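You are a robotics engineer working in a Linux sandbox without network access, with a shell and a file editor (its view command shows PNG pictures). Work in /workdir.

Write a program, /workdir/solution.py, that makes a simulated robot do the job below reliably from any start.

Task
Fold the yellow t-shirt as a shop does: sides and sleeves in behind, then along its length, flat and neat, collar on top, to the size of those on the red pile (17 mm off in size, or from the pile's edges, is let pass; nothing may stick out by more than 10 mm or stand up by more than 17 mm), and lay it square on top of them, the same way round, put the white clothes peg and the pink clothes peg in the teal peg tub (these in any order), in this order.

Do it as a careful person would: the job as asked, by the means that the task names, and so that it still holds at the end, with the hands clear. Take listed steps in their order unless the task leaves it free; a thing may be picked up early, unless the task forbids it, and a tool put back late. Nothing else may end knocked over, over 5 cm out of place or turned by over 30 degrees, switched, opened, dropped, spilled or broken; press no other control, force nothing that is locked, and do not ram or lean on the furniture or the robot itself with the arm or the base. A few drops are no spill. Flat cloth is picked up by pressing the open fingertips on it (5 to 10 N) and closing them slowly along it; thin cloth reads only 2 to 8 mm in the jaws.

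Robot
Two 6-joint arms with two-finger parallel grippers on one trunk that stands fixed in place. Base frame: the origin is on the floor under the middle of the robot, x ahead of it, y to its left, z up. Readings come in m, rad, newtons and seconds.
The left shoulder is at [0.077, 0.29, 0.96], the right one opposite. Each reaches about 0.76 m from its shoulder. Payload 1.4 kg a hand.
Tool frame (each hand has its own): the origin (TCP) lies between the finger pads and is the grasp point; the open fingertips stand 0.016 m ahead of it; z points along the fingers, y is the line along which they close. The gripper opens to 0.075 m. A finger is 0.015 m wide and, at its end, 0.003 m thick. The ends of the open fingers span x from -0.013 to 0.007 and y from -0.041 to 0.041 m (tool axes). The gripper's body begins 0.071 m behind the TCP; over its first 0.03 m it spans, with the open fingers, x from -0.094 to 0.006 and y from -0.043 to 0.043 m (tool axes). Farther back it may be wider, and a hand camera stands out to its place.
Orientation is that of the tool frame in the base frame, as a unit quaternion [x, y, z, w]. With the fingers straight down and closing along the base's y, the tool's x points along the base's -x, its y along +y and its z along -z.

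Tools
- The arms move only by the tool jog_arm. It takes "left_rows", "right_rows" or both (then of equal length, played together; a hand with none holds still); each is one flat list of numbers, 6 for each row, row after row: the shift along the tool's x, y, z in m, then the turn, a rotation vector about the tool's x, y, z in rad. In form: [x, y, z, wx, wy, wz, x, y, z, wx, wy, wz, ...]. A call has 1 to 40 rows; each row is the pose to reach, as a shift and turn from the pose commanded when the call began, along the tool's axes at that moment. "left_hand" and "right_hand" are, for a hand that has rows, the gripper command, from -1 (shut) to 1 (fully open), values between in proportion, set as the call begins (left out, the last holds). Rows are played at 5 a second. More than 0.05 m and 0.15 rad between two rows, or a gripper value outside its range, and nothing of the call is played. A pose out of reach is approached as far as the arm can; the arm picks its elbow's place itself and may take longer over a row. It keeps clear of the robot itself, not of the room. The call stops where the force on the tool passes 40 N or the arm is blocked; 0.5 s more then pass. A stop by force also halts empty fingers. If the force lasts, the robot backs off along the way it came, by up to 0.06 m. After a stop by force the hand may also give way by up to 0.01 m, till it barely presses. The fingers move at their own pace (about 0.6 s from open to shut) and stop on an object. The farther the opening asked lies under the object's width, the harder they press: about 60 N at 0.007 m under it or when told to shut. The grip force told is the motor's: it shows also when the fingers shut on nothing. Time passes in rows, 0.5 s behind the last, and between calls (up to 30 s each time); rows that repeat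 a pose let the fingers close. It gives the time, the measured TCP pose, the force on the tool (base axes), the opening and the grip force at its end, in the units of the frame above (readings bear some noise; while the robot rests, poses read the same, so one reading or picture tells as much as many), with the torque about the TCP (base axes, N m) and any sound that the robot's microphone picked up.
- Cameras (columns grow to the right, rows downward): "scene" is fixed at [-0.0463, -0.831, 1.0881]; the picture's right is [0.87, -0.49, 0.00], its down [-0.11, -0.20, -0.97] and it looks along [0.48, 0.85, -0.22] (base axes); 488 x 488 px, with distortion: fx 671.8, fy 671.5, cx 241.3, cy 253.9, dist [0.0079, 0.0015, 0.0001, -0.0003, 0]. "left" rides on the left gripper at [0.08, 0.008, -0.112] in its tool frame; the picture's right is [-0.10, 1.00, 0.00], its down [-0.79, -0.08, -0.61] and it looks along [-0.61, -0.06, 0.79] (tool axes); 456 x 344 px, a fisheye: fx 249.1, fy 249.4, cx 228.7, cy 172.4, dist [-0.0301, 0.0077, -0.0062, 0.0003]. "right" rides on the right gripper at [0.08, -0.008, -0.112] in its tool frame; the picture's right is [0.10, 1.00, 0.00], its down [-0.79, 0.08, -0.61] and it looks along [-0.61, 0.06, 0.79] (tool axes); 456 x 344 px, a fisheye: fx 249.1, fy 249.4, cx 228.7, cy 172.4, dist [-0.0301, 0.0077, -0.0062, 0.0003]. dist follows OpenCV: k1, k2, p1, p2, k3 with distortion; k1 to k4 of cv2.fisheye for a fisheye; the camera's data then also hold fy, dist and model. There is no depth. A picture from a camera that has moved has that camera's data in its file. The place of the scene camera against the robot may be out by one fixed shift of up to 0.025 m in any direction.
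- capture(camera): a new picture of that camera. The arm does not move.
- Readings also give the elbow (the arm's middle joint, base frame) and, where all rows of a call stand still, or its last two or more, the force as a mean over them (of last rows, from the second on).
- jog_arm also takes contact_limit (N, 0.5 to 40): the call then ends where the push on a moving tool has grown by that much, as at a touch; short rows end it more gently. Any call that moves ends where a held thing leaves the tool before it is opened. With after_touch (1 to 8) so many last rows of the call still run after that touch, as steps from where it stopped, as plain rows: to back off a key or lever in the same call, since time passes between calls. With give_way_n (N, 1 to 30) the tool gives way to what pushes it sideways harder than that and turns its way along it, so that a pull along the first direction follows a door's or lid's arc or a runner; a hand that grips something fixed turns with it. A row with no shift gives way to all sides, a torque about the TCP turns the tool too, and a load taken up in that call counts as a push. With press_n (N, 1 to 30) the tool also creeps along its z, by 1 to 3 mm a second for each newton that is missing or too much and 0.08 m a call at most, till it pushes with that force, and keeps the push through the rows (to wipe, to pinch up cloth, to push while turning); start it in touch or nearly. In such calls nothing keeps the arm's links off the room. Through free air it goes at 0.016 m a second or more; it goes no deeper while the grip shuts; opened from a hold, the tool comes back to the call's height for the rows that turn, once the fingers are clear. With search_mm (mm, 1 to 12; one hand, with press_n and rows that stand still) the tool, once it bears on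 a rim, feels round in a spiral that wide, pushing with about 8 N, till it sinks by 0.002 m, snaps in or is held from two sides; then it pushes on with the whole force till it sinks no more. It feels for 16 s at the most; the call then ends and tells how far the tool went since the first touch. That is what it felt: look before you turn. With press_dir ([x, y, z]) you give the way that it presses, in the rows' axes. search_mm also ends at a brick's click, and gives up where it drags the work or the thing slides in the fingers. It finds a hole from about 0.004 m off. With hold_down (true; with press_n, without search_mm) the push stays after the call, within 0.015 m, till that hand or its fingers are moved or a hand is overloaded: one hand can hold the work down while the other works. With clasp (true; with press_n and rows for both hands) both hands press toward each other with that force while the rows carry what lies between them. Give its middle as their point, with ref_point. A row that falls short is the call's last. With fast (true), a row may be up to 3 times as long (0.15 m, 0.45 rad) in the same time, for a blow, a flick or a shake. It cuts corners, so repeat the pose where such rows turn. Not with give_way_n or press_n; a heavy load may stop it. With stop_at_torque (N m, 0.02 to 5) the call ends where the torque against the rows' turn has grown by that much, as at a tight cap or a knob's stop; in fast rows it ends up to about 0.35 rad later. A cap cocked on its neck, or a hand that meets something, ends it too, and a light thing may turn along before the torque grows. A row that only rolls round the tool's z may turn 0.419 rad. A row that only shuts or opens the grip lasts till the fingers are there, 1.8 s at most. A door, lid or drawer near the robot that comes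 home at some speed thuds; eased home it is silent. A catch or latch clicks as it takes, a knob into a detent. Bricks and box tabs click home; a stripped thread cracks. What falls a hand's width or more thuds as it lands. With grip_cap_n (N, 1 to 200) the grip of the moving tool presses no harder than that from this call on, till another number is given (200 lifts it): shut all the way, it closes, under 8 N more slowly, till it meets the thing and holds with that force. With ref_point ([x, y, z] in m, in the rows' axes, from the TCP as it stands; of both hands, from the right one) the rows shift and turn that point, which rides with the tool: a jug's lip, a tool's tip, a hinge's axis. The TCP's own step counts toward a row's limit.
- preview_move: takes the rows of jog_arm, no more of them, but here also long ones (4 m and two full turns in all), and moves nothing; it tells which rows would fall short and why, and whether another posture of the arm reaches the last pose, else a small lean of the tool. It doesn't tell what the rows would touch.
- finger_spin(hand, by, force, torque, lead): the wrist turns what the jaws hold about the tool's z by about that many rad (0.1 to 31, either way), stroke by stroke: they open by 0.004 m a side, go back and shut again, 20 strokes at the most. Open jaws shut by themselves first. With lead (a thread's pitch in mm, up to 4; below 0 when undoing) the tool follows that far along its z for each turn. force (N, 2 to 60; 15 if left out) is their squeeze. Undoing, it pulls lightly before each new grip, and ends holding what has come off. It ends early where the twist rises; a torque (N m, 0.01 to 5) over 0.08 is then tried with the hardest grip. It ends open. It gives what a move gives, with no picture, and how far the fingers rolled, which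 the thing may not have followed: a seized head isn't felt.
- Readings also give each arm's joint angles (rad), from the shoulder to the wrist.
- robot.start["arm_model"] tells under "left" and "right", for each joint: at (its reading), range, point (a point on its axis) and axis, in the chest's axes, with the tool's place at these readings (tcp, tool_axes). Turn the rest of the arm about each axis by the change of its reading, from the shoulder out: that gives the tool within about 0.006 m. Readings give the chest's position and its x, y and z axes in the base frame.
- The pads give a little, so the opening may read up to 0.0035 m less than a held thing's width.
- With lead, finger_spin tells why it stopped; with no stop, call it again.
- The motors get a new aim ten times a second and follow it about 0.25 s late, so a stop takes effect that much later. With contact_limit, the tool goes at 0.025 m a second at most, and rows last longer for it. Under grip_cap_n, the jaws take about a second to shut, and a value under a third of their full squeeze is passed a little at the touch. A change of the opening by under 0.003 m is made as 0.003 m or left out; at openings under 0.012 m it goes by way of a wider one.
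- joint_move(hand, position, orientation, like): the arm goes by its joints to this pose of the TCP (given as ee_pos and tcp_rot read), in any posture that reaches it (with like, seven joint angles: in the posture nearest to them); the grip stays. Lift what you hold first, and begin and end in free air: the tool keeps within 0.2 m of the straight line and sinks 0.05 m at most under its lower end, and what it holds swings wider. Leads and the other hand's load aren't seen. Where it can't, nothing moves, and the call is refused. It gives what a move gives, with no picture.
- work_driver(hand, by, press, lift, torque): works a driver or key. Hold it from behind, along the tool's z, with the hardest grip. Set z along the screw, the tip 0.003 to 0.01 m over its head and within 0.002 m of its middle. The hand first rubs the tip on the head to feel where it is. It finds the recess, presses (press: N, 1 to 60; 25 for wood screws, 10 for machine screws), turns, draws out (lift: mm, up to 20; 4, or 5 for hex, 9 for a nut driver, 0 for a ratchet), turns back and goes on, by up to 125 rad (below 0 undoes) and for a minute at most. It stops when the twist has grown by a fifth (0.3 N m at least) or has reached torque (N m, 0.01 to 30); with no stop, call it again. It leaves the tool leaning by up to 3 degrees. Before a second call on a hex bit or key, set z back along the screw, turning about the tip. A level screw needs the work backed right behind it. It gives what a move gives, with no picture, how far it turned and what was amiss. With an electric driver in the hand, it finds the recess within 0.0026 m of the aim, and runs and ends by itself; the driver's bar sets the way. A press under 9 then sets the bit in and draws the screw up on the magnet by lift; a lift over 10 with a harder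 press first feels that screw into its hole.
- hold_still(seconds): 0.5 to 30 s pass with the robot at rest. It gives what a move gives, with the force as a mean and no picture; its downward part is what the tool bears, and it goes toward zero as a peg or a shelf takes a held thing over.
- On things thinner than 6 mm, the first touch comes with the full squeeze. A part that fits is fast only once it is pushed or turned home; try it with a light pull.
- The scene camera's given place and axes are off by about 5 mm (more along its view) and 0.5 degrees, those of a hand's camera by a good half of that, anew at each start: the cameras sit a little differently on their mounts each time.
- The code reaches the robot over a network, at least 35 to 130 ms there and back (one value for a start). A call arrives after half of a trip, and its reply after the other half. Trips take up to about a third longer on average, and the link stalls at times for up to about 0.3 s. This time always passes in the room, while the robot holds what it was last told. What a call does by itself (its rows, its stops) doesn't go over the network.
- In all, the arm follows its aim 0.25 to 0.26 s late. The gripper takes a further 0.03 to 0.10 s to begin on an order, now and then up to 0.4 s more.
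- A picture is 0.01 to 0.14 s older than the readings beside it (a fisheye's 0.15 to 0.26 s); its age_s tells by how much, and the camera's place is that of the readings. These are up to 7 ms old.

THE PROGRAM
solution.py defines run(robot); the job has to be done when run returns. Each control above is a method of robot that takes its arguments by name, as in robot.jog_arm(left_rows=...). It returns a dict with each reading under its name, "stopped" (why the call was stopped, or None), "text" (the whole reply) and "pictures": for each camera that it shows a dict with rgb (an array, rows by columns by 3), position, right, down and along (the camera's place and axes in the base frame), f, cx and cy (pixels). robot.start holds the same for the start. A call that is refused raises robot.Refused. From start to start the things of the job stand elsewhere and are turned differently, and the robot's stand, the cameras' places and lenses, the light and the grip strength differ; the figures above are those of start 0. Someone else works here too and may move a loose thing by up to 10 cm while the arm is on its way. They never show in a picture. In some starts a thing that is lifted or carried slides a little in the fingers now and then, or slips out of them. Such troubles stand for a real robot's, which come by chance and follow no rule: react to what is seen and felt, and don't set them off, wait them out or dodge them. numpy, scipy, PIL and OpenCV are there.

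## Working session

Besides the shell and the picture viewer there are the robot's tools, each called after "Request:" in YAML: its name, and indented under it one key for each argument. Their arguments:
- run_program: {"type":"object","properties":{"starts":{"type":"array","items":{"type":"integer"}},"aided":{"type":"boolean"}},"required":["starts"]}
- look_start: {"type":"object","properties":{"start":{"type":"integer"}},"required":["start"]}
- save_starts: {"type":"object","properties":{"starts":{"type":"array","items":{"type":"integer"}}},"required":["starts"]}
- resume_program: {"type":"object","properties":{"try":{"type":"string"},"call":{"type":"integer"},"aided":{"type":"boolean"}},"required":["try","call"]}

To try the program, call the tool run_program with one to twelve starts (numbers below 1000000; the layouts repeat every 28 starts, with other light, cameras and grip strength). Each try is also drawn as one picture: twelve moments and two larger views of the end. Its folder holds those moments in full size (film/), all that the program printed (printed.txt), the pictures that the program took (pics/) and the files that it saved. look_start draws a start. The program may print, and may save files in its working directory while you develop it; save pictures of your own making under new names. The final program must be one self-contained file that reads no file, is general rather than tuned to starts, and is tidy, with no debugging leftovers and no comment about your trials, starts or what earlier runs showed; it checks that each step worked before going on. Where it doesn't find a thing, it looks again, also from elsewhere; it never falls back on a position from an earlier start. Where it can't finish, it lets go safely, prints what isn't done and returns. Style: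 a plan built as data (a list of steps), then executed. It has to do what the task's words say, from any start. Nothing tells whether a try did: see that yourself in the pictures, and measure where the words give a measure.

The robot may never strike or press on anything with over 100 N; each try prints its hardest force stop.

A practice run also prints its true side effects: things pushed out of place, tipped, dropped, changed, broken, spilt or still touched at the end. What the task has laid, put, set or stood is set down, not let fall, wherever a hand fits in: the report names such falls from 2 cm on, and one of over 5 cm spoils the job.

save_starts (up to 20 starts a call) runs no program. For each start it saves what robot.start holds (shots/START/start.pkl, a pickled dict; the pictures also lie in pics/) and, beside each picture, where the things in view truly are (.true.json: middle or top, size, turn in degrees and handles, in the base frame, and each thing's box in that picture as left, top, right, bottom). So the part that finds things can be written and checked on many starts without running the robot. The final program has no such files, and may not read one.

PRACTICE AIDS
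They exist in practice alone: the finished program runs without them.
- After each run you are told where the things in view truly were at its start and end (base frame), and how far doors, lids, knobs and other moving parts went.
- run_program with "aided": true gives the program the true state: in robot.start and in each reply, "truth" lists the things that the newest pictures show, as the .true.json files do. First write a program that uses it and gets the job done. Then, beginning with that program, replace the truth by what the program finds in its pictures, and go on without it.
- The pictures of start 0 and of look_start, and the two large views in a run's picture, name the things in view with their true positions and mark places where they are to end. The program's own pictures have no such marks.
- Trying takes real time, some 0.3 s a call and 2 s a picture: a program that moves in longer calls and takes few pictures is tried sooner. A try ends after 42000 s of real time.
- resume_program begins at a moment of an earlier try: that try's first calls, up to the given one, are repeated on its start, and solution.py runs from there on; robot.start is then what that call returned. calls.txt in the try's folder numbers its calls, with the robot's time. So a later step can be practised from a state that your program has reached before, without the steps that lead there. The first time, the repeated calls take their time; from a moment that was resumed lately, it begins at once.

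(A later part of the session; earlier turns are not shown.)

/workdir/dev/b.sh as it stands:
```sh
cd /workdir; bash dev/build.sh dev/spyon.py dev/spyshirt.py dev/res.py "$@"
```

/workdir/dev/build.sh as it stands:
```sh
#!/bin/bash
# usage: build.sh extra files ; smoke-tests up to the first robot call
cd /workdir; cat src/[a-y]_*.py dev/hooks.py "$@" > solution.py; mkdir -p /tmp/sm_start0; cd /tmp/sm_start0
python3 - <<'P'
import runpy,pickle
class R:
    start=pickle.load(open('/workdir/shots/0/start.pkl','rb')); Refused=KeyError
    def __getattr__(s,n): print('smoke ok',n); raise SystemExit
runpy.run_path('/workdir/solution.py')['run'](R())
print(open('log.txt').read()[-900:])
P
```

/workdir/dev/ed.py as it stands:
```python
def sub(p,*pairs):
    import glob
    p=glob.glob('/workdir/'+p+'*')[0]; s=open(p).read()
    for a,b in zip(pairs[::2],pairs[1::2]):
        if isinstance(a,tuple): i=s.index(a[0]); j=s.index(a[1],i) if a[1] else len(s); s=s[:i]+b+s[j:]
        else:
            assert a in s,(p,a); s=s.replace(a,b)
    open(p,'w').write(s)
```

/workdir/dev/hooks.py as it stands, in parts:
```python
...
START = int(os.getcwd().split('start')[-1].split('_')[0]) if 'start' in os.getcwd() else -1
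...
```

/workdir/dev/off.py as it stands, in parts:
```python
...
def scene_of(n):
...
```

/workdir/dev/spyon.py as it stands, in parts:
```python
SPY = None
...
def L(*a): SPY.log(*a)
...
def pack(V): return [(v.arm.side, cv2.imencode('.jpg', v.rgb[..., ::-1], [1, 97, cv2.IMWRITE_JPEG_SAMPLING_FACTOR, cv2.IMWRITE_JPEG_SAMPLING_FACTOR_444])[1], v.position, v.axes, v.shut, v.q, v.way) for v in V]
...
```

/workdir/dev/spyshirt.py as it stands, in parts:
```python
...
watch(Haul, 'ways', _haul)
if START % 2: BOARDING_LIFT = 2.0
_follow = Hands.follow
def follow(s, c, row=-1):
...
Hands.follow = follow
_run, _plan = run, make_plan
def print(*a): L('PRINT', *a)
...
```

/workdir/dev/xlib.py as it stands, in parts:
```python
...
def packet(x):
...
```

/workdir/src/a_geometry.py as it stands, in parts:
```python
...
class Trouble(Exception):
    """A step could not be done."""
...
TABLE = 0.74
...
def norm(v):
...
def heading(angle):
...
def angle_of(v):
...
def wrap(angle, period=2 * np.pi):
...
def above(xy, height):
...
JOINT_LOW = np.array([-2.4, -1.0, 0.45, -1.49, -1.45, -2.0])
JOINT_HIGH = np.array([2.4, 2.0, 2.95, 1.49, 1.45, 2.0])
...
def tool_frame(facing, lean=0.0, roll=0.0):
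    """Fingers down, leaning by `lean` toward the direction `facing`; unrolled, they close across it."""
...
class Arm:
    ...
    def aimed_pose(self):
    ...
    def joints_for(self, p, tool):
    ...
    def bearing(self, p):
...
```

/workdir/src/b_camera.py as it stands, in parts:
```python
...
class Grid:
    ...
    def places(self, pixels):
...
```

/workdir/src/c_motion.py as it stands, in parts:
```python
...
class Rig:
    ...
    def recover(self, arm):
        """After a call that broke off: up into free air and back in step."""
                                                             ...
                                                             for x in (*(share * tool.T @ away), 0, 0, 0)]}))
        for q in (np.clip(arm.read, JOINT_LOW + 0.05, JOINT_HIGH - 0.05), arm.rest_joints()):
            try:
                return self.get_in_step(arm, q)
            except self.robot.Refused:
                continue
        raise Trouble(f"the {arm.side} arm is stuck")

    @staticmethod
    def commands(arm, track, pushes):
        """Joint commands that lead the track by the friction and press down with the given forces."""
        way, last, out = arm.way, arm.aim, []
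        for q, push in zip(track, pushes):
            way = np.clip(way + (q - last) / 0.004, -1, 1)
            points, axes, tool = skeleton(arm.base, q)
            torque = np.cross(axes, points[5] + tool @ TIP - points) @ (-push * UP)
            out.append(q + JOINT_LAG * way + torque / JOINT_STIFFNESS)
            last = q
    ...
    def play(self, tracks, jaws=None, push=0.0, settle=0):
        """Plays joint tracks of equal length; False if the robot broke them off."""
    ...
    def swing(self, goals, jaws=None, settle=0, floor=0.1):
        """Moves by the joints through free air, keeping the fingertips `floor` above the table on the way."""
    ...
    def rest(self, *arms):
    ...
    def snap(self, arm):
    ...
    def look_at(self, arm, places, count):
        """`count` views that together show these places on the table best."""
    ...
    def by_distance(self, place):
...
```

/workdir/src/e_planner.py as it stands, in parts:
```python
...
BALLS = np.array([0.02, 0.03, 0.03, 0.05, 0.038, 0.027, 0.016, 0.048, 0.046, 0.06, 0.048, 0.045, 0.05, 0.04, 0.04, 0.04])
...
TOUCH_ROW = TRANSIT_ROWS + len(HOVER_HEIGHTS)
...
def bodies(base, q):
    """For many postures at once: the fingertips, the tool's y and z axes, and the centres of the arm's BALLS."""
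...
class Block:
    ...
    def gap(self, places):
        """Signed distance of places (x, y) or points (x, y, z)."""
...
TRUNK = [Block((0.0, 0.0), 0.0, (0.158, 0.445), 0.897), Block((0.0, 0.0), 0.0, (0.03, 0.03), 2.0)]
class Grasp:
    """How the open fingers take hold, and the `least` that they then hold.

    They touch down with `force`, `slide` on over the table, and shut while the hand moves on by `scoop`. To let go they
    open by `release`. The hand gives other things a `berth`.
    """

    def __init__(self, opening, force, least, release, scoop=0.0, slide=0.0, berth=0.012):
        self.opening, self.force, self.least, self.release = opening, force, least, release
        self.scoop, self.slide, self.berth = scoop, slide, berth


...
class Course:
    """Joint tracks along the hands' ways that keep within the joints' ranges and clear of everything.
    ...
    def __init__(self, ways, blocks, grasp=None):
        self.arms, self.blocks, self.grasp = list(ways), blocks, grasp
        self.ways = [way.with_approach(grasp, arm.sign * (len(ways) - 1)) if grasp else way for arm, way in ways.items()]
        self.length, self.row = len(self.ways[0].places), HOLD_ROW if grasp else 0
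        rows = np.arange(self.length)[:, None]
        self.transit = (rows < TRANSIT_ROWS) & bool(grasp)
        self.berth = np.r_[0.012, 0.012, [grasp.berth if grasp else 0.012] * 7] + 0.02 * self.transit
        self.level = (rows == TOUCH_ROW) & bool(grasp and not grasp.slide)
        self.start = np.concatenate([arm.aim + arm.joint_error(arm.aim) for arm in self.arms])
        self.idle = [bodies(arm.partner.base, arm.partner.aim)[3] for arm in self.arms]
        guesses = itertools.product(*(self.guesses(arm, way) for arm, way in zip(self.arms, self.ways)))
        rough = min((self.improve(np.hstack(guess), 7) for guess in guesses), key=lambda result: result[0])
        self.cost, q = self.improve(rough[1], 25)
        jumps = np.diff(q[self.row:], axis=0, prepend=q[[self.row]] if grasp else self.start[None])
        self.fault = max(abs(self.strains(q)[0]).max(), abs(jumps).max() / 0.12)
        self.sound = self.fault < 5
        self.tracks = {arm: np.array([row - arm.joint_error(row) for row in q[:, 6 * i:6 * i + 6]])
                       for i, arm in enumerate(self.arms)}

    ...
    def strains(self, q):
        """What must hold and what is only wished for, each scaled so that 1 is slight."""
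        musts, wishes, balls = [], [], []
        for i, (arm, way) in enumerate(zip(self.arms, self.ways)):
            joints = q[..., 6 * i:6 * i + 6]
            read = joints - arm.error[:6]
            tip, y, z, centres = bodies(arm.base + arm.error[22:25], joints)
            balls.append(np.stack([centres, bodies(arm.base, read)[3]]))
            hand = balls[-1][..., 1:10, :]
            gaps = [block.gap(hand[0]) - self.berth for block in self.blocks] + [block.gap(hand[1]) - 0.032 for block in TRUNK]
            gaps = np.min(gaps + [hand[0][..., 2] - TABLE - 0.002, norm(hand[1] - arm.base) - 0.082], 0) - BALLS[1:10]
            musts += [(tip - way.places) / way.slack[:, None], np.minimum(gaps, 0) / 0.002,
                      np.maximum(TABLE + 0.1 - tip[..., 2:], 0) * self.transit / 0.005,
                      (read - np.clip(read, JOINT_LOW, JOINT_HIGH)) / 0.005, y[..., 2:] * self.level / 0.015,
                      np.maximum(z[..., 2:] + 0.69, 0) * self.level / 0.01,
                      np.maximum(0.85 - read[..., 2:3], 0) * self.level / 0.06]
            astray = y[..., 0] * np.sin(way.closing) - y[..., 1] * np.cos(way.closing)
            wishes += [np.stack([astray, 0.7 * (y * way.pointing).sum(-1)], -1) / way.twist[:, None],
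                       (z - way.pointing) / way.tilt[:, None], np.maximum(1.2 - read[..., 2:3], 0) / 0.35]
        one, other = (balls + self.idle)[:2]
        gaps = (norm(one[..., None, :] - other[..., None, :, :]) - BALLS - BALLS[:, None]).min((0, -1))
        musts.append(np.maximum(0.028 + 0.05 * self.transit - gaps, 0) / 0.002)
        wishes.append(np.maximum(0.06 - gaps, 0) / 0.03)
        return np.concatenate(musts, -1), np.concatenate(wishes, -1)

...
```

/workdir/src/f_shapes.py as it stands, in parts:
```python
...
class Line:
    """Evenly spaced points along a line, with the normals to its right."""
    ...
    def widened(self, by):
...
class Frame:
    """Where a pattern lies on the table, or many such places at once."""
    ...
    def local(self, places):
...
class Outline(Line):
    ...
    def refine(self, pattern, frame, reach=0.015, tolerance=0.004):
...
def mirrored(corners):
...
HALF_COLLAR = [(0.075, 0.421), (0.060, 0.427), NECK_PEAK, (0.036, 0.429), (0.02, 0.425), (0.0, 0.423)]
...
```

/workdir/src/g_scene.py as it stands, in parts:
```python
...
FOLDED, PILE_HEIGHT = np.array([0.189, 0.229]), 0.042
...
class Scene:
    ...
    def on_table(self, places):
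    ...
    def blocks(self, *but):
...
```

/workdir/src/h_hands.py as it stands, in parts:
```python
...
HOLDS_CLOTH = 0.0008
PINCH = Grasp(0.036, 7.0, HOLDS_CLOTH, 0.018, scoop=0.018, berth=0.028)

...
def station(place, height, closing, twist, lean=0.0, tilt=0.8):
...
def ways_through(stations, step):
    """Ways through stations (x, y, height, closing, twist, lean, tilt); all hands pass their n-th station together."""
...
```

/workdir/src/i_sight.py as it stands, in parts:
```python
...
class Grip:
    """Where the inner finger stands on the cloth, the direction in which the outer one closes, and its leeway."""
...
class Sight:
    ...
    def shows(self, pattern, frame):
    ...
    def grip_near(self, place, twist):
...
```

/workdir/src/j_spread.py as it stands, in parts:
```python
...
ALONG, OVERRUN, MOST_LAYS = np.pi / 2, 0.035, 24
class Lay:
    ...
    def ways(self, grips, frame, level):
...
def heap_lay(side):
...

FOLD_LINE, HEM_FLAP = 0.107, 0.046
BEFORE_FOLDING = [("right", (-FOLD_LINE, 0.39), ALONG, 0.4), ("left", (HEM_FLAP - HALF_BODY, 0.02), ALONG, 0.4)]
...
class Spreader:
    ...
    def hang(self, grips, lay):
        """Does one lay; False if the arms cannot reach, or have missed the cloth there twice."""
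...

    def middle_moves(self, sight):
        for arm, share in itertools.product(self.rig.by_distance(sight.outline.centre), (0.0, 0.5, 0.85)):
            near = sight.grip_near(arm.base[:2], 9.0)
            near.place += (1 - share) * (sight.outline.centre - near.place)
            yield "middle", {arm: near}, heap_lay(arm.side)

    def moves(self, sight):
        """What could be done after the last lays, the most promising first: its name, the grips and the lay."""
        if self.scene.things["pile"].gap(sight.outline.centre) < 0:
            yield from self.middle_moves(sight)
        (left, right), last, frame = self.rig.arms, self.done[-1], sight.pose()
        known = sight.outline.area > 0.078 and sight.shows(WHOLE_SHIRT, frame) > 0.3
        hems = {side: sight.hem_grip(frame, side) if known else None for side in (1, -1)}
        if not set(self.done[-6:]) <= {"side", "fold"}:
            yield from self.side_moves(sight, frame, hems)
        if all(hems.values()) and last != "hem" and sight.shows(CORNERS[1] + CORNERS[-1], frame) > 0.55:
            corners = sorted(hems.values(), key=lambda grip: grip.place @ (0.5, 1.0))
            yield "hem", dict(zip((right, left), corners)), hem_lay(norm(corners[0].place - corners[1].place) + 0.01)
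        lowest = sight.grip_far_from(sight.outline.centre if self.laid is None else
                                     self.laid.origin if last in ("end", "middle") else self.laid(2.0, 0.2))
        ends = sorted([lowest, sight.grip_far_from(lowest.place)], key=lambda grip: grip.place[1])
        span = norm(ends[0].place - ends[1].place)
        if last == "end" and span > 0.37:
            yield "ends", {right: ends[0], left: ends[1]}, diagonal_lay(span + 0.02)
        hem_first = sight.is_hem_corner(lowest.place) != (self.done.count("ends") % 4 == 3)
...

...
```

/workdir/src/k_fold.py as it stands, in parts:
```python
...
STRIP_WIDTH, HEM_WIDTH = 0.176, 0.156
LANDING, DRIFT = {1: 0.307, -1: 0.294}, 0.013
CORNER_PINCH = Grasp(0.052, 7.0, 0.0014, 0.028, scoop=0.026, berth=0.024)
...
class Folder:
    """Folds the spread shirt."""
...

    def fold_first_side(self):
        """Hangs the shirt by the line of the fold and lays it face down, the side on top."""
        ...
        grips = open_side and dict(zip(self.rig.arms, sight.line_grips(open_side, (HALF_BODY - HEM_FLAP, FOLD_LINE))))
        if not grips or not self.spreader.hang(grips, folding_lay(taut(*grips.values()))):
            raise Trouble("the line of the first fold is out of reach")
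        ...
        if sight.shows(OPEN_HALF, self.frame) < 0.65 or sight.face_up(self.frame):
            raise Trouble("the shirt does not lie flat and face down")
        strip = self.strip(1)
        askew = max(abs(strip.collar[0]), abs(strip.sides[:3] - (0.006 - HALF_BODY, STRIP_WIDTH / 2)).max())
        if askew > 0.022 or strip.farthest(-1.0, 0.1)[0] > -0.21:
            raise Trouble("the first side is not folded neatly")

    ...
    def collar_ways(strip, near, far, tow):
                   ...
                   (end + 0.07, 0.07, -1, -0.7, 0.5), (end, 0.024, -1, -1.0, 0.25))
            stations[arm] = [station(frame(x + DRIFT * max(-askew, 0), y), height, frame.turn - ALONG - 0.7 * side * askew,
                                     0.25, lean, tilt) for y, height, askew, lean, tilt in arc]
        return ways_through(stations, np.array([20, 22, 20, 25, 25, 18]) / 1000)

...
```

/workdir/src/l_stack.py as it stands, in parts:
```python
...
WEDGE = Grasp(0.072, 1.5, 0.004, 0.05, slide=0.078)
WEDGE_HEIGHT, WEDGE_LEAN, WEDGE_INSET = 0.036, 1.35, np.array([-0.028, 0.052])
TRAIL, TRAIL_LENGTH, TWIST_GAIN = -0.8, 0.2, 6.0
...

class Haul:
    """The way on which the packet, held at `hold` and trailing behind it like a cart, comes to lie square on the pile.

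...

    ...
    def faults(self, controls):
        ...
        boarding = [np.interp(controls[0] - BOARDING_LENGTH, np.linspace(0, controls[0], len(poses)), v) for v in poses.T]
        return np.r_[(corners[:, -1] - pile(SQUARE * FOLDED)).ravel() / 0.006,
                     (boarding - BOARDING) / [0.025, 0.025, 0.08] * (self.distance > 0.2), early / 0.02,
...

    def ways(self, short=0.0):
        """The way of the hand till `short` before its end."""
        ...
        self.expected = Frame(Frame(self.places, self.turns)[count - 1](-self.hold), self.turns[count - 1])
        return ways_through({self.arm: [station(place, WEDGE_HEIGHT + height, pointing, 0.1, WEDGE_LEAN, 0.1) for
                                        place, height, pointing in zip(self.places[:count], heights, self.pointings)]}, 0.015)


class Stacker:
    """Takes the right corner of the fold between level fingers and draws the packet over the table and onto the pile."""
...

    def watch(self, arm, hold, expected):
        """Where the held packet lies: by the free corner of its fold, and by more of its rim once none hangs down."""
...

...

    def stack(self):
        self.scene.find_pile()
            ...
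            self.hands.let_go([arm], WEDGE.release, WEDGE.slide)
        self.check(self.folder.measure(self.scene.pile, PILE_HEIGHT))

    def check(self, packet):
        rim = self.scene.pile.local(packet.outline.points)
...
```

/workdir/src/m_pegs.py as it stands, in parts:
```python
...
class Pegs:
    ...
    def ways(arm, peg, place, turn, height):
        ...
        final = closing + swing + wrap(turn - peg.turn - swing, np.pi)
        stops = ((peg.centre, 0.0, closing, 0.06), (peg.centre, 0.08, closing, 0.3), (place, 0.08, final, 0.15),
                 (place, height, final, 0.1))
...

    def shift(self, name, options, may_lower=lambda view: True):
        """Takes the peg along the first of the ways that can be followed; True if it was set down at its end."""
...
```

```bash
cd /workdir && cat > /tmp/e.py <<'E'
exec(open('dev/ed.py').read())
sub('src/e',
'''    They touch down with `force`, `slide` on over the table, and shut while the hand moves on by `scoop`. To let go they
    open by `release`. The hand gives other things a `berth`.
''','''    They touch down with `force`, the hind one lower by the angle `dip`, `slide` on over the table, and shut while the
    hand moves on by `scoop`. To let go they open by `release`. The hand gives other things a `berth`.
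''',
'scoop=0.0, slide=0.0, berth=0.012):','scoop=0.0, dip=0.0, slide=0.0, berth=0.012):',
'self.scoop, self.slide, self.berth = scoop, slide, berth','self.scoop, self.dip, self.slide, self.berth = scoop, dip, slide, berth',
'''        self.level = (rows == TOUCH_ROW) & bool(grasp and not grasp.slide)
''','''        self.level = (rows == TOUCH_ROW) & bool(grasp and not grasp.slide)
        self.pressing, self.dip = self.level & bool(grasp and grasp.force), grasp.dip if grasp else 0.0
''',
'''            musts += [(tip''','''            askew = y[..., 2] - self.dip * (y[..., :2] * heading(way.closing).T).sum(-1)
            musts += [(tip''',
'''y[..., 2:] * self.level / 0.015,
                      np.maximum(z[..., 2:] + 0.69, 0) * self.level / 0.01,
                      np.maximum(0.85 - read[..., 2:3], 0) * self.level / 0.06]''','''askew[..., None] * self.level / 0.015,
                      np.maximum(z[..., 2:] + 0.69, 0) * self.pressing / 0.01,
                      np.maximum(0.85 - read[..., 2:3], 0) * self.pressing / 0.06]''')
sub('src/h','PINCH = Grasp(0.036, 7.0, HOLDS_CLOTH, 0.018, scoop=0.018, berth=0.028)','PINCH = Grasp(0.044, 7.0, HOLDS_CLOTH, 0.018, scoop=0.022, dip=0.03, berth=0.028)')
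sub('src/j','FOLD_LINE, HEM_FLAP = 0.107, 0.046','FOLD_LINE, HEM_FLAP = 0.114, 0.037',
('    def middle_moves','    def moves'),'''    def middle_moves(self, sight):
        for arm, share in itertools.product(self.rig.by_distance(sight.outline.centre), (0.0, 0.4, 0.65, 0.8, 0.95)):
            place = (1 - share) * sight.outline.centre + share * sight.grip_near(arm.base[:2], 0.0).place
            closing = arm.bearing(place) + ALONG
            yield "middle", {arm: Grip(place + PINCH.scoop * heading(closing), closing, 0.6)}, heap_lay(arm.side)

''',
'''        if not set(self.done[-6:]) <= {"side", "fold"}:''','''        if last != "twist" and not set(self.done[-6:]) <= {"side", "fold"}:''')
sub('src/k','LANDING, DRIFT = {1: 0.307, -1: 0.294}, 0.013','LANDING, DRIFT, SPREAD = {1: 0.312, -1: 0.299}, 0.013, 0.006',
'''        if not grips or not self.spreader.hang(grips''','''        if grips and norm(grips[self.rig.left].place - grips[self.rig.right].place) < 0.335:
            self.give_up_twisted()
        if not grips or not self.spreader.hang(grips''',
'''            raise Trouble("the shirt does not lie flat and face down")
''','''            self.give_up_twisted()
''',
'''    def fold_first_side(self):''','''    def give_up_twisted(self):
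        self.spreader.done.append("twist")
        raise Trouble("the shirt lies twisted")

    def fold_first_side(self):''',
'askew > 0.022','askew > 0.02',
'''            stations[arm] = [station(frame(x + DRIFT * max(-askew, 0), y), height, frame.turn - ALONG - 0.7 * side * askew,
                                     0.25, lean, tilt) for y, height, askew, lean, tilt in arc]''',
'''            stations[arm] = [station(frame(x + DRIFT * max(-askew, 0) + SPREAD * side * (height > 0), y), height,
                                     frame.turn - ALONG - 0.7 * side * askew, 0.25, lean, tilt)
                             for y, height, askew, lean, tilt in arc]''')
sub('src/l',('WEDGE_HEIGHT, WEDGE_LEAN','class Haul'),'''WEDGE_HEIGHT, WEDGE_LEAN, WEDGE_INSET, HAULED_INSET = 0.036, 1.35, (-0.028, 0.052), (-0.021, 0.043)
TRAIL, TRAIL_LENGTH, TWIST_GAIN, RELEASE_DRAG = -0.9, 0.18, 6.0, (0.0035, -0.0045)
BOARDING, BOARDING_LENGTH, BOARDING_LIFT = np.array([-0.093, 0.1, 0.5]), 0.24, 0.04
SQUARE = np.array([(-0.5, -0.5), (0.5, -0.5), (0.5, 0.5), (-0.5, 0.5)])
FREE_CORNER = Line([(-0.094, 0.04), (-0.094, -0.113), (0.0, -0.113)])
FREE_RIM = FREE_CORNER + Line([(0.094, 0.04), (0.094, 0.089), *np.subtract(HALF_COLLAR + mirrored(HALF_COLLAR), (0.0, 0.324)),
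                               (-0.094, 0.089), (-0.094, 0.04)])


def held_at(place, hold, turn):
    """The frame with this turn whose point `hold` lies at this place."""
    return Frame(Frame(place, turn)(-hold), turn)


''',
'pile(SQUARE * FOLDED)).ravel()','pile(SQUARE * FOLDED - RELEASE_DRAG)).ravel()',
('    def ways(self, short=0.0)','        return ways_through({self.arm'),'''    def ways(self, short=0.0, lift=0.0):
        """The way of the hand, now up by `lift`, till `short` before its end. Held high, the packet drags less on the pile."""
        along = np.r_[0, np.cumsum(norm(np.diff(self.places, axis=0)))]
        gaps = np.minimum.accumulate(self.scene.things["pile"].gap(self.places))
        heights = np.interp(gaps, (0.05, 0.11), (1, 0)) * (PILE_HEIGHT + np.clip(2 * (along[-1] - along) - 0.03, 0, BOARDING_LIFT))
        heights = np.r_[lift, np.minimum(heights, lift + along)[1:]]
        count = max((along <= along[-1] - short + 1e-6).sum(), 2)
        self.expected = held_at(self.places[count - 1], self.hold, self.turns[count - 1])
''',
('    def watch(self','    def stack(self'),'''    def watch(self, arm, hold, expected, lifted):
        """Where the held packet lies. While it is `lifted`, the free corner of its fold tells no more than its turn."""
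        place = expected(hold)
        views = self.rig.look_at(arm.partner, expected(FREE_RIM.widened(0.02)[::5]), 1)
        sight = self.eyes.sight(views, expected.origin, PILE_HEIGHT + 0.009)
        if sight is None:
            return expected
        fits = [sight.outline.refine(FREE_CORNER, held_at(place, hold, expected.turn + by), 0.04, 0.008) for by in (0, -0.25, 0.25)]
        frame = max(fits, key=lambda fit: sight.shows(FREE_CORNER, fit) - 5 * norm(fit(hold) - place))
        hold = (self.folder.packet.size + FOLDED) / 2 * SQUARE[1] + HAULED_INSET
        if sight.shows(FREE_CORNER, frame) < 0.3 or norm(frame(hold) - place) > 0.07:
            return held_at(place, hold, expected.turn)
        if lifted:
            return held_at(place, hold, expected.turn + 0.6 * np.clip(frame.turn - 0.05 - expected.turn, -0.35, 0.35))
        frame = sight.outline.refine(FREE_RIM, frame, 0.02, 0.018)
        return held_at(place, hold + np.clip(frame.local(place) - hold, -0.012, 0.012), frame.turn)

    def draw(self, arm, frame):
        """Goes in ever shorter legs, each planned anew from where the packet is seen to be."""
        entry = wrap(angle_of(arm.aimed_pose()[1][:, 2]) - frame.turn)
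        for short in (0.085, 0.04, 0.022, 0.008, 0.0):
            place, tool = arm.aimed_pose()
            hold = frame.local(place[:2])
            haul = Haul(self.scene, arm, frame, hold, entry, wrap(angle_of(tool[:, 2]) - entry - frame.turn))
            if short and haul.length < short + 0.004:
                continue
            course = Course(haul.ways(short, place[2] - TABLE - WEDGE_HEIGHT), self.scene.blocks())
            if course.fault > 12 or not self.hands.follow(course):
                raise Trouble("the folded shirt could not be drawn onto the pile")
            if short:
                frame = self.watch(arm, hold, haul.expected, short > 0.03)
                entry -= np.clip(frame.turn - haul.expected.turn, -0.2, 0.2) * (short > 0.03)

''')
E
python3 /tmp/e.py; grep -h -A12 "haul" runs/048_start163/log.txt | cut -c1-190 | grep -v course | tail -22
```

```text
[1490|416|c274]   haul r -0.05 cost 1.0 from [25, 9] 0.42 tw [-0.09, -0.18] expect [-28, 34] 0.145 end [80, -106] 0.002
[1523|418|c275]   follow True [5.3] [[-1.0, 3.0, 1.0]]
[1567|421|c277] look 11 the_pile 0.044 [0.615, -0.178] h101
[1570|421|c278]   truth [[61, -99], [27, 138], [-108, 109], [-100, -111], [-19, 119], [-24, -1]]
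[1570|421|c278] True   seen [-36, 22] 0.205 hold [83, -101] hand [66, -60] 0.047
[1570|421|c278]   haul r -0.11 cost 4.6 from [66, -60] 0.21 tw [-0.07, -0.24] expect [-3, 8] 0.128 end [83, -103] 0.009
[1593|423|c279]   follow True [5.3] [[-2.0, 1.0, -4.0]]
[1613|424|c281] look 12 the_pile 0.046 [0.604, -0.213] h95
[1617|424|c282]   truth [[87, -124], [63, 118], [-84, 92], [-68, -132], [16, 102], [7, -23]]
[1617|424|c282] True   seen [0, -1] 0.086 hold [84, -89] hand [92, -82] -0.111
[1617|424|c282]   haul r -0.11 cost 6.2 from [92, -82] 0.09 tw [-0.09, -0.09] expect [1, -6] 0.023 end [87, -93] 0.023
[1633|425|c283]   follow True [5.3] [[-2.0, -0.0, -4.0]]
[1633|425|c283]   open from [5.3]
[1671|437|c290] look 13 the_pile 0.041 [0.597, -0.214] h78
[1671|437|c291]   truth [[96, -133], [72, 109], [-74, 93], [-73, -132], [25, 96], [10, -30]]
[1671|437|c291]   packet [0.195, 0.233] [0.6, -0.212] 4.9068
[1671|437|c291]   RESULT [195, 233] [9, -12] 0.033 over r,c,l,f [13, -8, 4, 15]
[1671|437|c291] STEP put the white peg in the tub
[1674|441|c293]   at tub [0.462, -0.403] 1.57
[1678|445|c297]   at white peg [0.598, -0.401] -0.54
[1684|454|c303]   pinch True [18.2] [[2.0, 2.0, 1.0]]
[1687|456|c304]   follow True [18.2] [[0.0, 0.0, 59.0]]
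```

```bash
cd /workdir && cat > /tmp/e.py <<'E'
exec(open('dev/ed.py').read())
sub('src/l','''    def check(self, packet):''','''    def stoops(self):
        """Tracks that bring a hand's camera down to look level over the pile, each with its arm and its ease."""
        for arm, facing, side in itertools.product(self.rig.arms, np.arange(-2.4, 2.4, 0.1), (-1, 1)):
            tool = tool_frame(facing, 1.1, side * ALONG)
            place = self.scene.pile.origin - 0.31 * heading(facing - 0.44 * side) - (tool @ arm.mount[0])[:2]
            track = np.array([arm.joints_for(above(place, height), tool) for height in (0.16, 0.12, 0.08, 0.045, 0.027)])
            balls = bodies(arm.base, track + arm.error[:6])[3]
            gap = min((block.gap(balls) - BALLS)[:, :10].min() for block in self.scene.blocks() + TRUNK)
            ease = min(gap / 0.03, (track - JOINT_LOW).min() / 0.1, (JOINT_HIGH - track).min() / 0.1)
            if ease > 1 and self.scene.on_table(place):
                yield arm, track, min(ease, 2) - abs(track[-1, 4])

    def profile(self, arm, track):
        self.rig.rest(*self.rig.arms)
        self.rig.swing({arm: track[0]}, {arm: 0.0}, floor=0.16)
        self.rig.play({arm: track}, settle=2)
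        view = self.rig.snap(arm)
        if not self.rig.play({arm: track[::-1]}):
            self.rig.recover(arm)
        return view

    def check(self, packet):''')
sub('dev/spyshirt',('if START % 2: BOARDING_LIFT','_run, _plan'),'''if START % 2: BOARDING_LIFT = 0.07
PROFILES = []
def profiles(s):
    S = sorted(s.stoops(), key=lambda t: -t[2]); got = []
    for arm, track, e in S:
        if len(got) < 3 and all(a is not arm or abs(track[-1] - t[-1]).max() > .7 for a, t in got): got.append((arm, track))
    V = [s.profile(*g) for g in got]; P = s.scene.pile
    PROFILES.append(dict(views=pack(V), pile=(P.origin, P.turn), truth=dict(SPY.truth))); pickle.dump(PROFILES, open('profiles.pkl', 'wb')); L('  profiles', len(S), len(V))
_measure = Folder.measure
def measure(s, e, h):
    try: return _measure(s, e, h)
    finally:
        if h: profiles(Stacker(s.rig, s.scene, s.hands, s.eyes, s))
Folder.measure = measure
''')
sub('src/m','''        stops = ((peg.centre, 0.0, closing, 0.06), (peg.centre, 0.08, closing, 0.3), (place, 0.08, final, 0.15),''','''        stops = ((peg.centre, 0.0, closing, 0.06), (peg.centre, 0.08, closing, 0.3), (place, 0.08, final, 0.15),''')
E
python3 /tmp/e.py; cat > /tmp/p.py <<'E'
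exec(open('/workdir/dev/off.py').read())
import time
for n in [140,141,142,143,144,117,146,147,148,149,150,151,68,153,154,127,156,157,130]+list(range(159,168)):
    sc=scene_of(n); t=time.time(); S=sorted(Stacker(sc.rig,sc,0,0,0).stoops(),key=lambda t:-t[2]); print(n,len(S),S and (S[0][0].side,S[0][1][-1].round(2),round(S[0][2],2)),round(time.time()-t,1))
E
python3 /tmp/p.py; python3 dev/mock2.py 112 123 128 141 143 144 146 147 150 151 15 18 16 | cut -c1-170
```

```text
140 21 ('left', array([-0.63,  0.86,  2.24, -0.98, -0.  ,  1.64]), np.float64(1.94)) 0.1
141 25 ('left', array([-0.66,  0.87,  2.22, -1.  , -0.09, -1.58]), np.float64(1.91)) 0.1
142 22 ('left', array([-0.11,  0.84,  2.44, -1.27,  0.02,  1.5 ]), np.float64(1.98)) 0.1
143 27 ('left', array([-0.83,  1.04,  1.72, -0.74,  0.01,  1.53]), np.float64(1.99)) 0.1
144 24 ('left', array([-0.51,  0.9 ,  2.15, -0.94,  0.26,  1.71]), np.float64(1.61)) 0.1
117 26 ('left', array([ 0.05,  0.84,  2.42, -1.22,  0.03,  1.59]), np.float64(1.97)) 0.1
146 25 ('left', array([-0.81,  1.2 ,  1.31, -0.56, -0.08, -1.6 ]), np.float64(1.79)) 0.2
147 19 ('left', array([-0.72,  0.87,  2.24, -1.06, -0.02, -1.57]), np.float64(1.86)) 0.2
148 17 ('left', array([-0.66,  0.84,  2.31, -1.15,  0.1 ,  1.65]), np.float64(1.84)) 0.1
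149 27 ('left', array([-0.67,  0.91,  2.09, -0.97,  0.05,  1.53]), np.float64(1.84)) 0.1
150 18 ('left', array([-0.81,  0.88,  2.19, -1.06,  0.12,  1.53]), np.float64(1.73)) 0.1
151 42 ('left', array([-0.37,  0.85,  2.39, -1.21,  0.04, -1.53]), np.float64(1.96)) 0.1
68 25 ('left', array([-0.57,  0.86,  2.28, -1.07, -0.03, -1.53]), np.float64(1.75)) 0.1
153 37 ('left', array([-0.45,  0.95,  1.97, -0.87,  0.01, -1.52]), np.float64(1.99)) 0.1
154 45 ('right', array([ 0.6 ,  0.86,  2.3 , -1.09,  0.06,  1.63]), np.float64(1.8)) 0.1
127 20 ('right', array([ 0.92,  1.09,  1.58, -0.63,  0.22,  1.65]), np.float64(1.78)) 0.1
156 32 ('left', array([-0.33,  0.91,  2.11, -1.01,  0.07,  1.56]), np.float64(1.93)) 0.1
157 43 ('left', array([-0.38,  0.87,  2.32, -1.11,  0.02, -1.64]), np.float64(1.98)) 0.1
130 18 ('left', array([ 0.51,  0.79,  2.46, -0.98,  0.7 , -1.14]), np.float64(1.17)) 0.1
159 28 ('left', array([-0.78,  0.97,  1.91, -0.85, -0.05,  1.53]), np.float64(1.95)) 0.1
160 21 ('left', array([-0.64,  0.84,  2.34, -1.13,  0.04,  1.52]), np.float64(1.83)) 0.1
161 17 ('left', array([-0.59,  0.84,  2.33, -1.15,  0.26, -1.47]), np.float64(1.74)) 0.1
162 13 ('left', array([-0.48,  0.88,  2.21, -0.99,  0.24,  1.73]), np.float64(1.59)) 0.1
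163 28 ('left', array([-0.75,  0.96,  1.96, -0.91,  0.01,  1.55]), np.float64(1.99)) 0.1
164 26 ('left', array([-0.76,  1.02,  1.77, -0.81, -0.18, -1.64]), np.float64(1.72)) 0.1
165 21 ('left', array([-0.53,  0.85,  2.38, -1.16,  0.15,  1.61]), np.float64(1.71)) 0.1
166 16 ('left', array([-0.8 ,  1.14,  1.47, -0.57, -0.04,  1.62]), np.float64(1.96)) 0.1
167 24 ('left', array([-0.86,  1.04,  1.69, -0.74,  0.01,  1.63]), np.float64(1.99)) 0.1
112 (0.43 0.28 2) -0.10/9 r1 0.9s | fault 1.1 step 0.13 yaw off 0.11 dip 0.41 twist -0.60 len 0.63 end [-3.  4.] -0.00
123 (0.33 0.34 3) -0.10/7 r1 0.9s | fault 1.0 step 0.12 yaw off 0.05 dip 0.42 twist -0.53 len 0.49 end [-4.  4.] 0.00
128 (0.34 0.36 -1) -0.35/19 l1 0.9s | fault 1.3 step 0.15 yaw off 0.40 dip 0.34 twist -0.44 len 0.70 end [-6.  4.] -0.02
141 (0.40 0.35 -6) -0.35/17 l1 1.2s | fault 17.6 step 2.11 yaw off 0.16 dip 0.37 twist -0.60 len 0.88 end [-3.  4.] 0.00
143 (0.39 0.30 -1) 0.15/7 r1 1.1s | fault 0.9 step 0.11 yaw off 0.08 dip 0.39 twist -0.48 len 0.79 end [-4.  4.] 0.00
144 (0.40 0.31 -4) -0.10/15 r1 1.1s | fault 1.1 step 0.14 yaw off 0.12 dip 0.41 twist -0.60 len 0.69 end [-3.  4.] 0.00
146 (0.45 0.32 -1) -0.10/21 r1 1.5s | fault 1.1 step 0.13 yaw off 0.09 dip 0.41 twist -0.60 len 0.80 end [-3.  4.] -0.00
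147 (0.38 0.35 -1) -0.35/14 l!(l:gap1@12=2 l:pz@12=1 l:j5@16=0) -0.10/16 l!(l:gap1@21=2 l:pz@21=1 l:py@7=1) -0.10/23 r1 2.3s | fault 1.4 step 0.17 yaw off 0.16 dip 0.40 t
150 (0.36 0.32 -1) 0.15/5 r1 1.1s | fault 1.2 step 0.14 yaw off 0.08 dip 0.39 twist -0.35 len 0.71 end [-4.  4.] 0.00
151 (0.32 0.35 3) -0.10/7 r1 0.9s | fault 0.9 step 0.11 yaw off 0.04 dip 0.42 twist -0.51 len 0.50 end [-4.  4.] 0.00
15 (0.27 0.33 8) -0.10/19 l1 1.5s | fault 0.9 step 0.11 yaw off 0.11 dip 0.36 twist -0.60 len 1.06 end [-4.  4.] 0.00
18 (0.32 0.34 -3) -0.10/35 l1 1.1s | fault 1.3 step 0.16 yaw off 0.12 dip 0.36 twist -0.60 len 0.50 end [-3.  4.] 0.00
16 (0.35 0.35 -1) -0.35/17 l1 1.0s | fault 8.7 step 1.05 yaw off 0.20 dip 0.34 twist -0.46 len 0.69 end [-6.  4.] -0.02
```

```bash
cd /workdir && sed -i 's/TRAIL, TRAIL_LENGTH, TWIST_GAIN, RELEASE_DRAG = -0.9, 0.18/TRAIL, TRAIL_LENGTH, TWIST_GAIN, RELEASE_DRAG = -0.8, 0.2/' src/l_stack.py; python3 dev/mock2.py 112 128 141 143 144 146 147 16 | cut -c1-170; for r in runs/04[78]_start*; do echo -n "${r#runs/} "; grep -A40 "STEP lay it" $r/log.txt | grep -B2 "pinch" | grep haul | head -1 | cut -c18-50; echo; done | grep haul
```

```text
112 (0.43 0.28 2) -0.10/8 r1 1.1s | fault 1.0 step 0.12 yaw off 0.10 dip 0.41 twist -0.60 len 0.62 end [-3.  4.] 0.00
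128 (0.34 0.36 -1) 0.15/26 r1 1.0s | fault 1.0 step 0.12 yaw off 0.08 dip 0.39 twist -0.60 len 0.54 end [-5. -3.] 0.03
141 (0.40 0.35 -6) -0.35/13 l1 1.3s | fault 1.0 step 0.12 yaw off 0.11 dip 0.37 twist -0.60 len 0.86 end [-3.  4.] 0.00
143 (0.39 0.30 -1) 0.15/7 r1 1.2s | fault 0.9 step 0.10 yaw off 0.08 dip 0.39 twist -0.42 len 0.77 end [-4.  4.] 0.00
144 (0.40 0.31 -4) 0.15/13 r1 1.2s | fault 0.9 step 0.11 yaw off 0.11 dip 0.39 twist -0.60 len 0.68 end [-3.  4.] 0.00
146 (0.45 0.32 -1) -0.10/17 r1 1.3s | fault 1.1 step 0.13 yaw off 0.11 dip 0.41 twist -0.60 len 0.79 end [-3.  4.] -0.00
147 (0.38 0.35 -1) 0.15/19 r1 1.4s | fault 1.1 step 0.13 yaw off 0.14 dip 0.39 twist -0.60 len 0.76 end [-3.  4.] -0.00
16 (0.35 0.35 -1) 0.15/24 r1 1.0s | fault 0.8 step 0.09 yaw off 0.08 dip 0.39 twist -0.60 len 0.53 end [-4. -2.] 0.02
047_start142  haul l -0.35 cost 8.6 from [-220
048_start156  haul r -0.1 cost 23.4 from [-356
```

```bash
cd /workdir && cat > /tmp/e.py <<'E'
exec(open('dev/ed.py').read())
sub('src/m',('    @staticmethod\n    def ways','    def shift'),'''    def ways(self, arm, peg, place, turn, height):
        """The way of a peg to this place, no higher than the things between require."""
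        swing = arm.bearing(place) - arm.bearing(peg.centre)
        places = np.linspace(peg.centre, place, 12)
        closings = peg.turn + np.pi / 2 + np.linspace(0, swing + wrap(turn - peg.turn - swing, np.pi), len(places))
        heights = 0.025 + np.max([np.interp(block.gap(places), (0.045, 0.1), (block.top - TABLE, 0))
                                  for block in self.scene.blocks()], 0)
        stops = [(peg.centre, 0.0, closings[0], 0.06), *zip(places, heights, closings, np.linspace(0.3, 0.15, len(places))),
                 (place, height, closings[-1], 0.1)]
        return ways_through({arm: [station(*stop, tilt=0.4) for stop in stops]}, np.r_[0.02, [0.03] * 11, 0.013])

''')
sub('src/l','''        self.check(self.folder.measure(self.scene.pile, PILE_HEIGHT))
''','''        self.check(self.folder.measure(self.scene.pile, PILE_HEIGHT))
        self.scene.things["pile"].top += 0.04
''')
E
python3 /tmp/e.py; grep -c "follow True \[1[5-9]" runs/04[0-8]_start*/log.txt | awk -F: '{s+=$2} END {print s/2}'; grep -H -B2 -A1 "follow False" runs/04[0-8]_start*/log.txt | cut -c6-140 | head -40; bash dev/build.sh dev/spyon.py dev/spyshirt.py; python3 dev/mock.py 140 143 154 156 | cut -c1-420; python3 dev/dry.py 3 8 2>&1 | tail -5
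```

```text
138
043_start67/log.txt-[953|291|c188]    !! jog_arm None ["right hand out of reach, approached as far as the arm can: row 1 (row 1: the ar
043_start67/log.txt-[960|291|c189]    !! jog_arm None ["right hand out of reach, approached as far as the arm can: row 1 (row 1: the ar
043_start67/log.txt:[960|291|c189]   follow False [2.6, 2.2] [[16.0, -39.0, 16.0], [8.0, -28.0, 7.0]]
043_start67/log.txt-[967|292|c190]    !! jog_arm None ["right hand out of reach, approached as far as the arm can: row 1 (row 1: the ar

043_start72/log.txt-[1388|441|c272]    !! jog_arm None ['right hand out of reach, approached as far as the arm can: row 1 (row 1: the a
043_start72/log.txt-[1392|442|c273]    !! jog_arm None ['right hand out of reach, approached as far as the arm can: row 1 (row 1: the a
043_start72/log.txt:[1392|442|c273]   follow False [2.5, 0.8] [[-5.0, -67.0, 48.0], [-5.0, -98.0, 58.0]]
043_start72/log.txt-[1397|443|c274]    !! jog_arm None ['right hand out of reach, approached as far as the arm can: row 1 (row 1: the a

046_start127/log.txt-[1971|476|c300]   course l 54 42 0.0 
046_start127/log.txt-[2005|481|c305]   pinch True [1.0] [[-1.0, 5.0, 4.0]]
046_start127/log.txt:[2093|490|c306]   follow False [0.7] [[-1.0, 3.0, -1.0]]
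046_start127/log.txt-[2093|490|c306]   open from [0.7]

047_start151/log.txt-[1966|527|c348]    !! jog_arm ['left hand out of reach, approached as far as the arm can: row 1 (row 1: the arm wo
047_start151/log.txt-[1974|528|c349]    !! jog_arm ['left hand out of reach, approached as far as the arm can: row 1 (row 1: the arm wo
047_start151/log.txt:[1974|528|c349]   follow False [1.8, 3.8] [[49.0, -360.0, 69.0], [46.0, -302.0, 67.0]]
047_start151/log.txt-[1983|528|c350]    !! jog_arm ['left hand out of reach, approached as far as the arm can: row 1 (row 1: the arm wo
smoke ok joint_move

 140: R(0.38 -0.04 -117) l1 | C(0.73 0.02 9) rl1 | M(0.50 0.43 105) rl2 | N rl2 | D(0.53 0.44 174) rl1 | F(0.45 0.45 179) lr1 | G l1 l1 | H(0.43 0.34 -1) lr3 | 15s
 143: R(0.34 -0.15 -122) l1 | C(0.73 -0.08 9) rl1 | M(0.44 0.41 105) rl2 | N rl2 | D(0.49 0.31 174) rl2 | F(0.41 0.39 179) lr2 | G l2 l1 | H(0.39 0.30 -1) lr2 | 14s
 154: R(0.35 0.02 -99) l1 | C(0.75 -0.11 9) rl1 | M(0.29 0.53 142) rl2 | N rl5 | D(0.61 0.50 119) rl1 | F(0.30 0.54 -177) lr2 | G l1 l1 | H(0.29 0.37 3) lr!(r:gap5@44=11 r:pz@44=5 r:py@44=4) lr5 | 13s
 156: R(0.41 0.04 -90) l1 | C(0.61 0.14 14) rl1 | M(0.33 0.50 133) rl2 | N rl2 | D(0.45 0.54 165) rl1 | F(0.36 0.50 179) lr1 | G l1 l1 | H(0.34 0.33 -1) lr!(r:gap5@44=5 r:py@44=3 r:pz@44=3) lr!(r:gap5@45=2 r:pz@45=1 r:py@45=1) lr3 | 14s
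  File "<string>", line 2137, in new
  File "<string>", line 2185, in _look
KeyError: 'corners'
```

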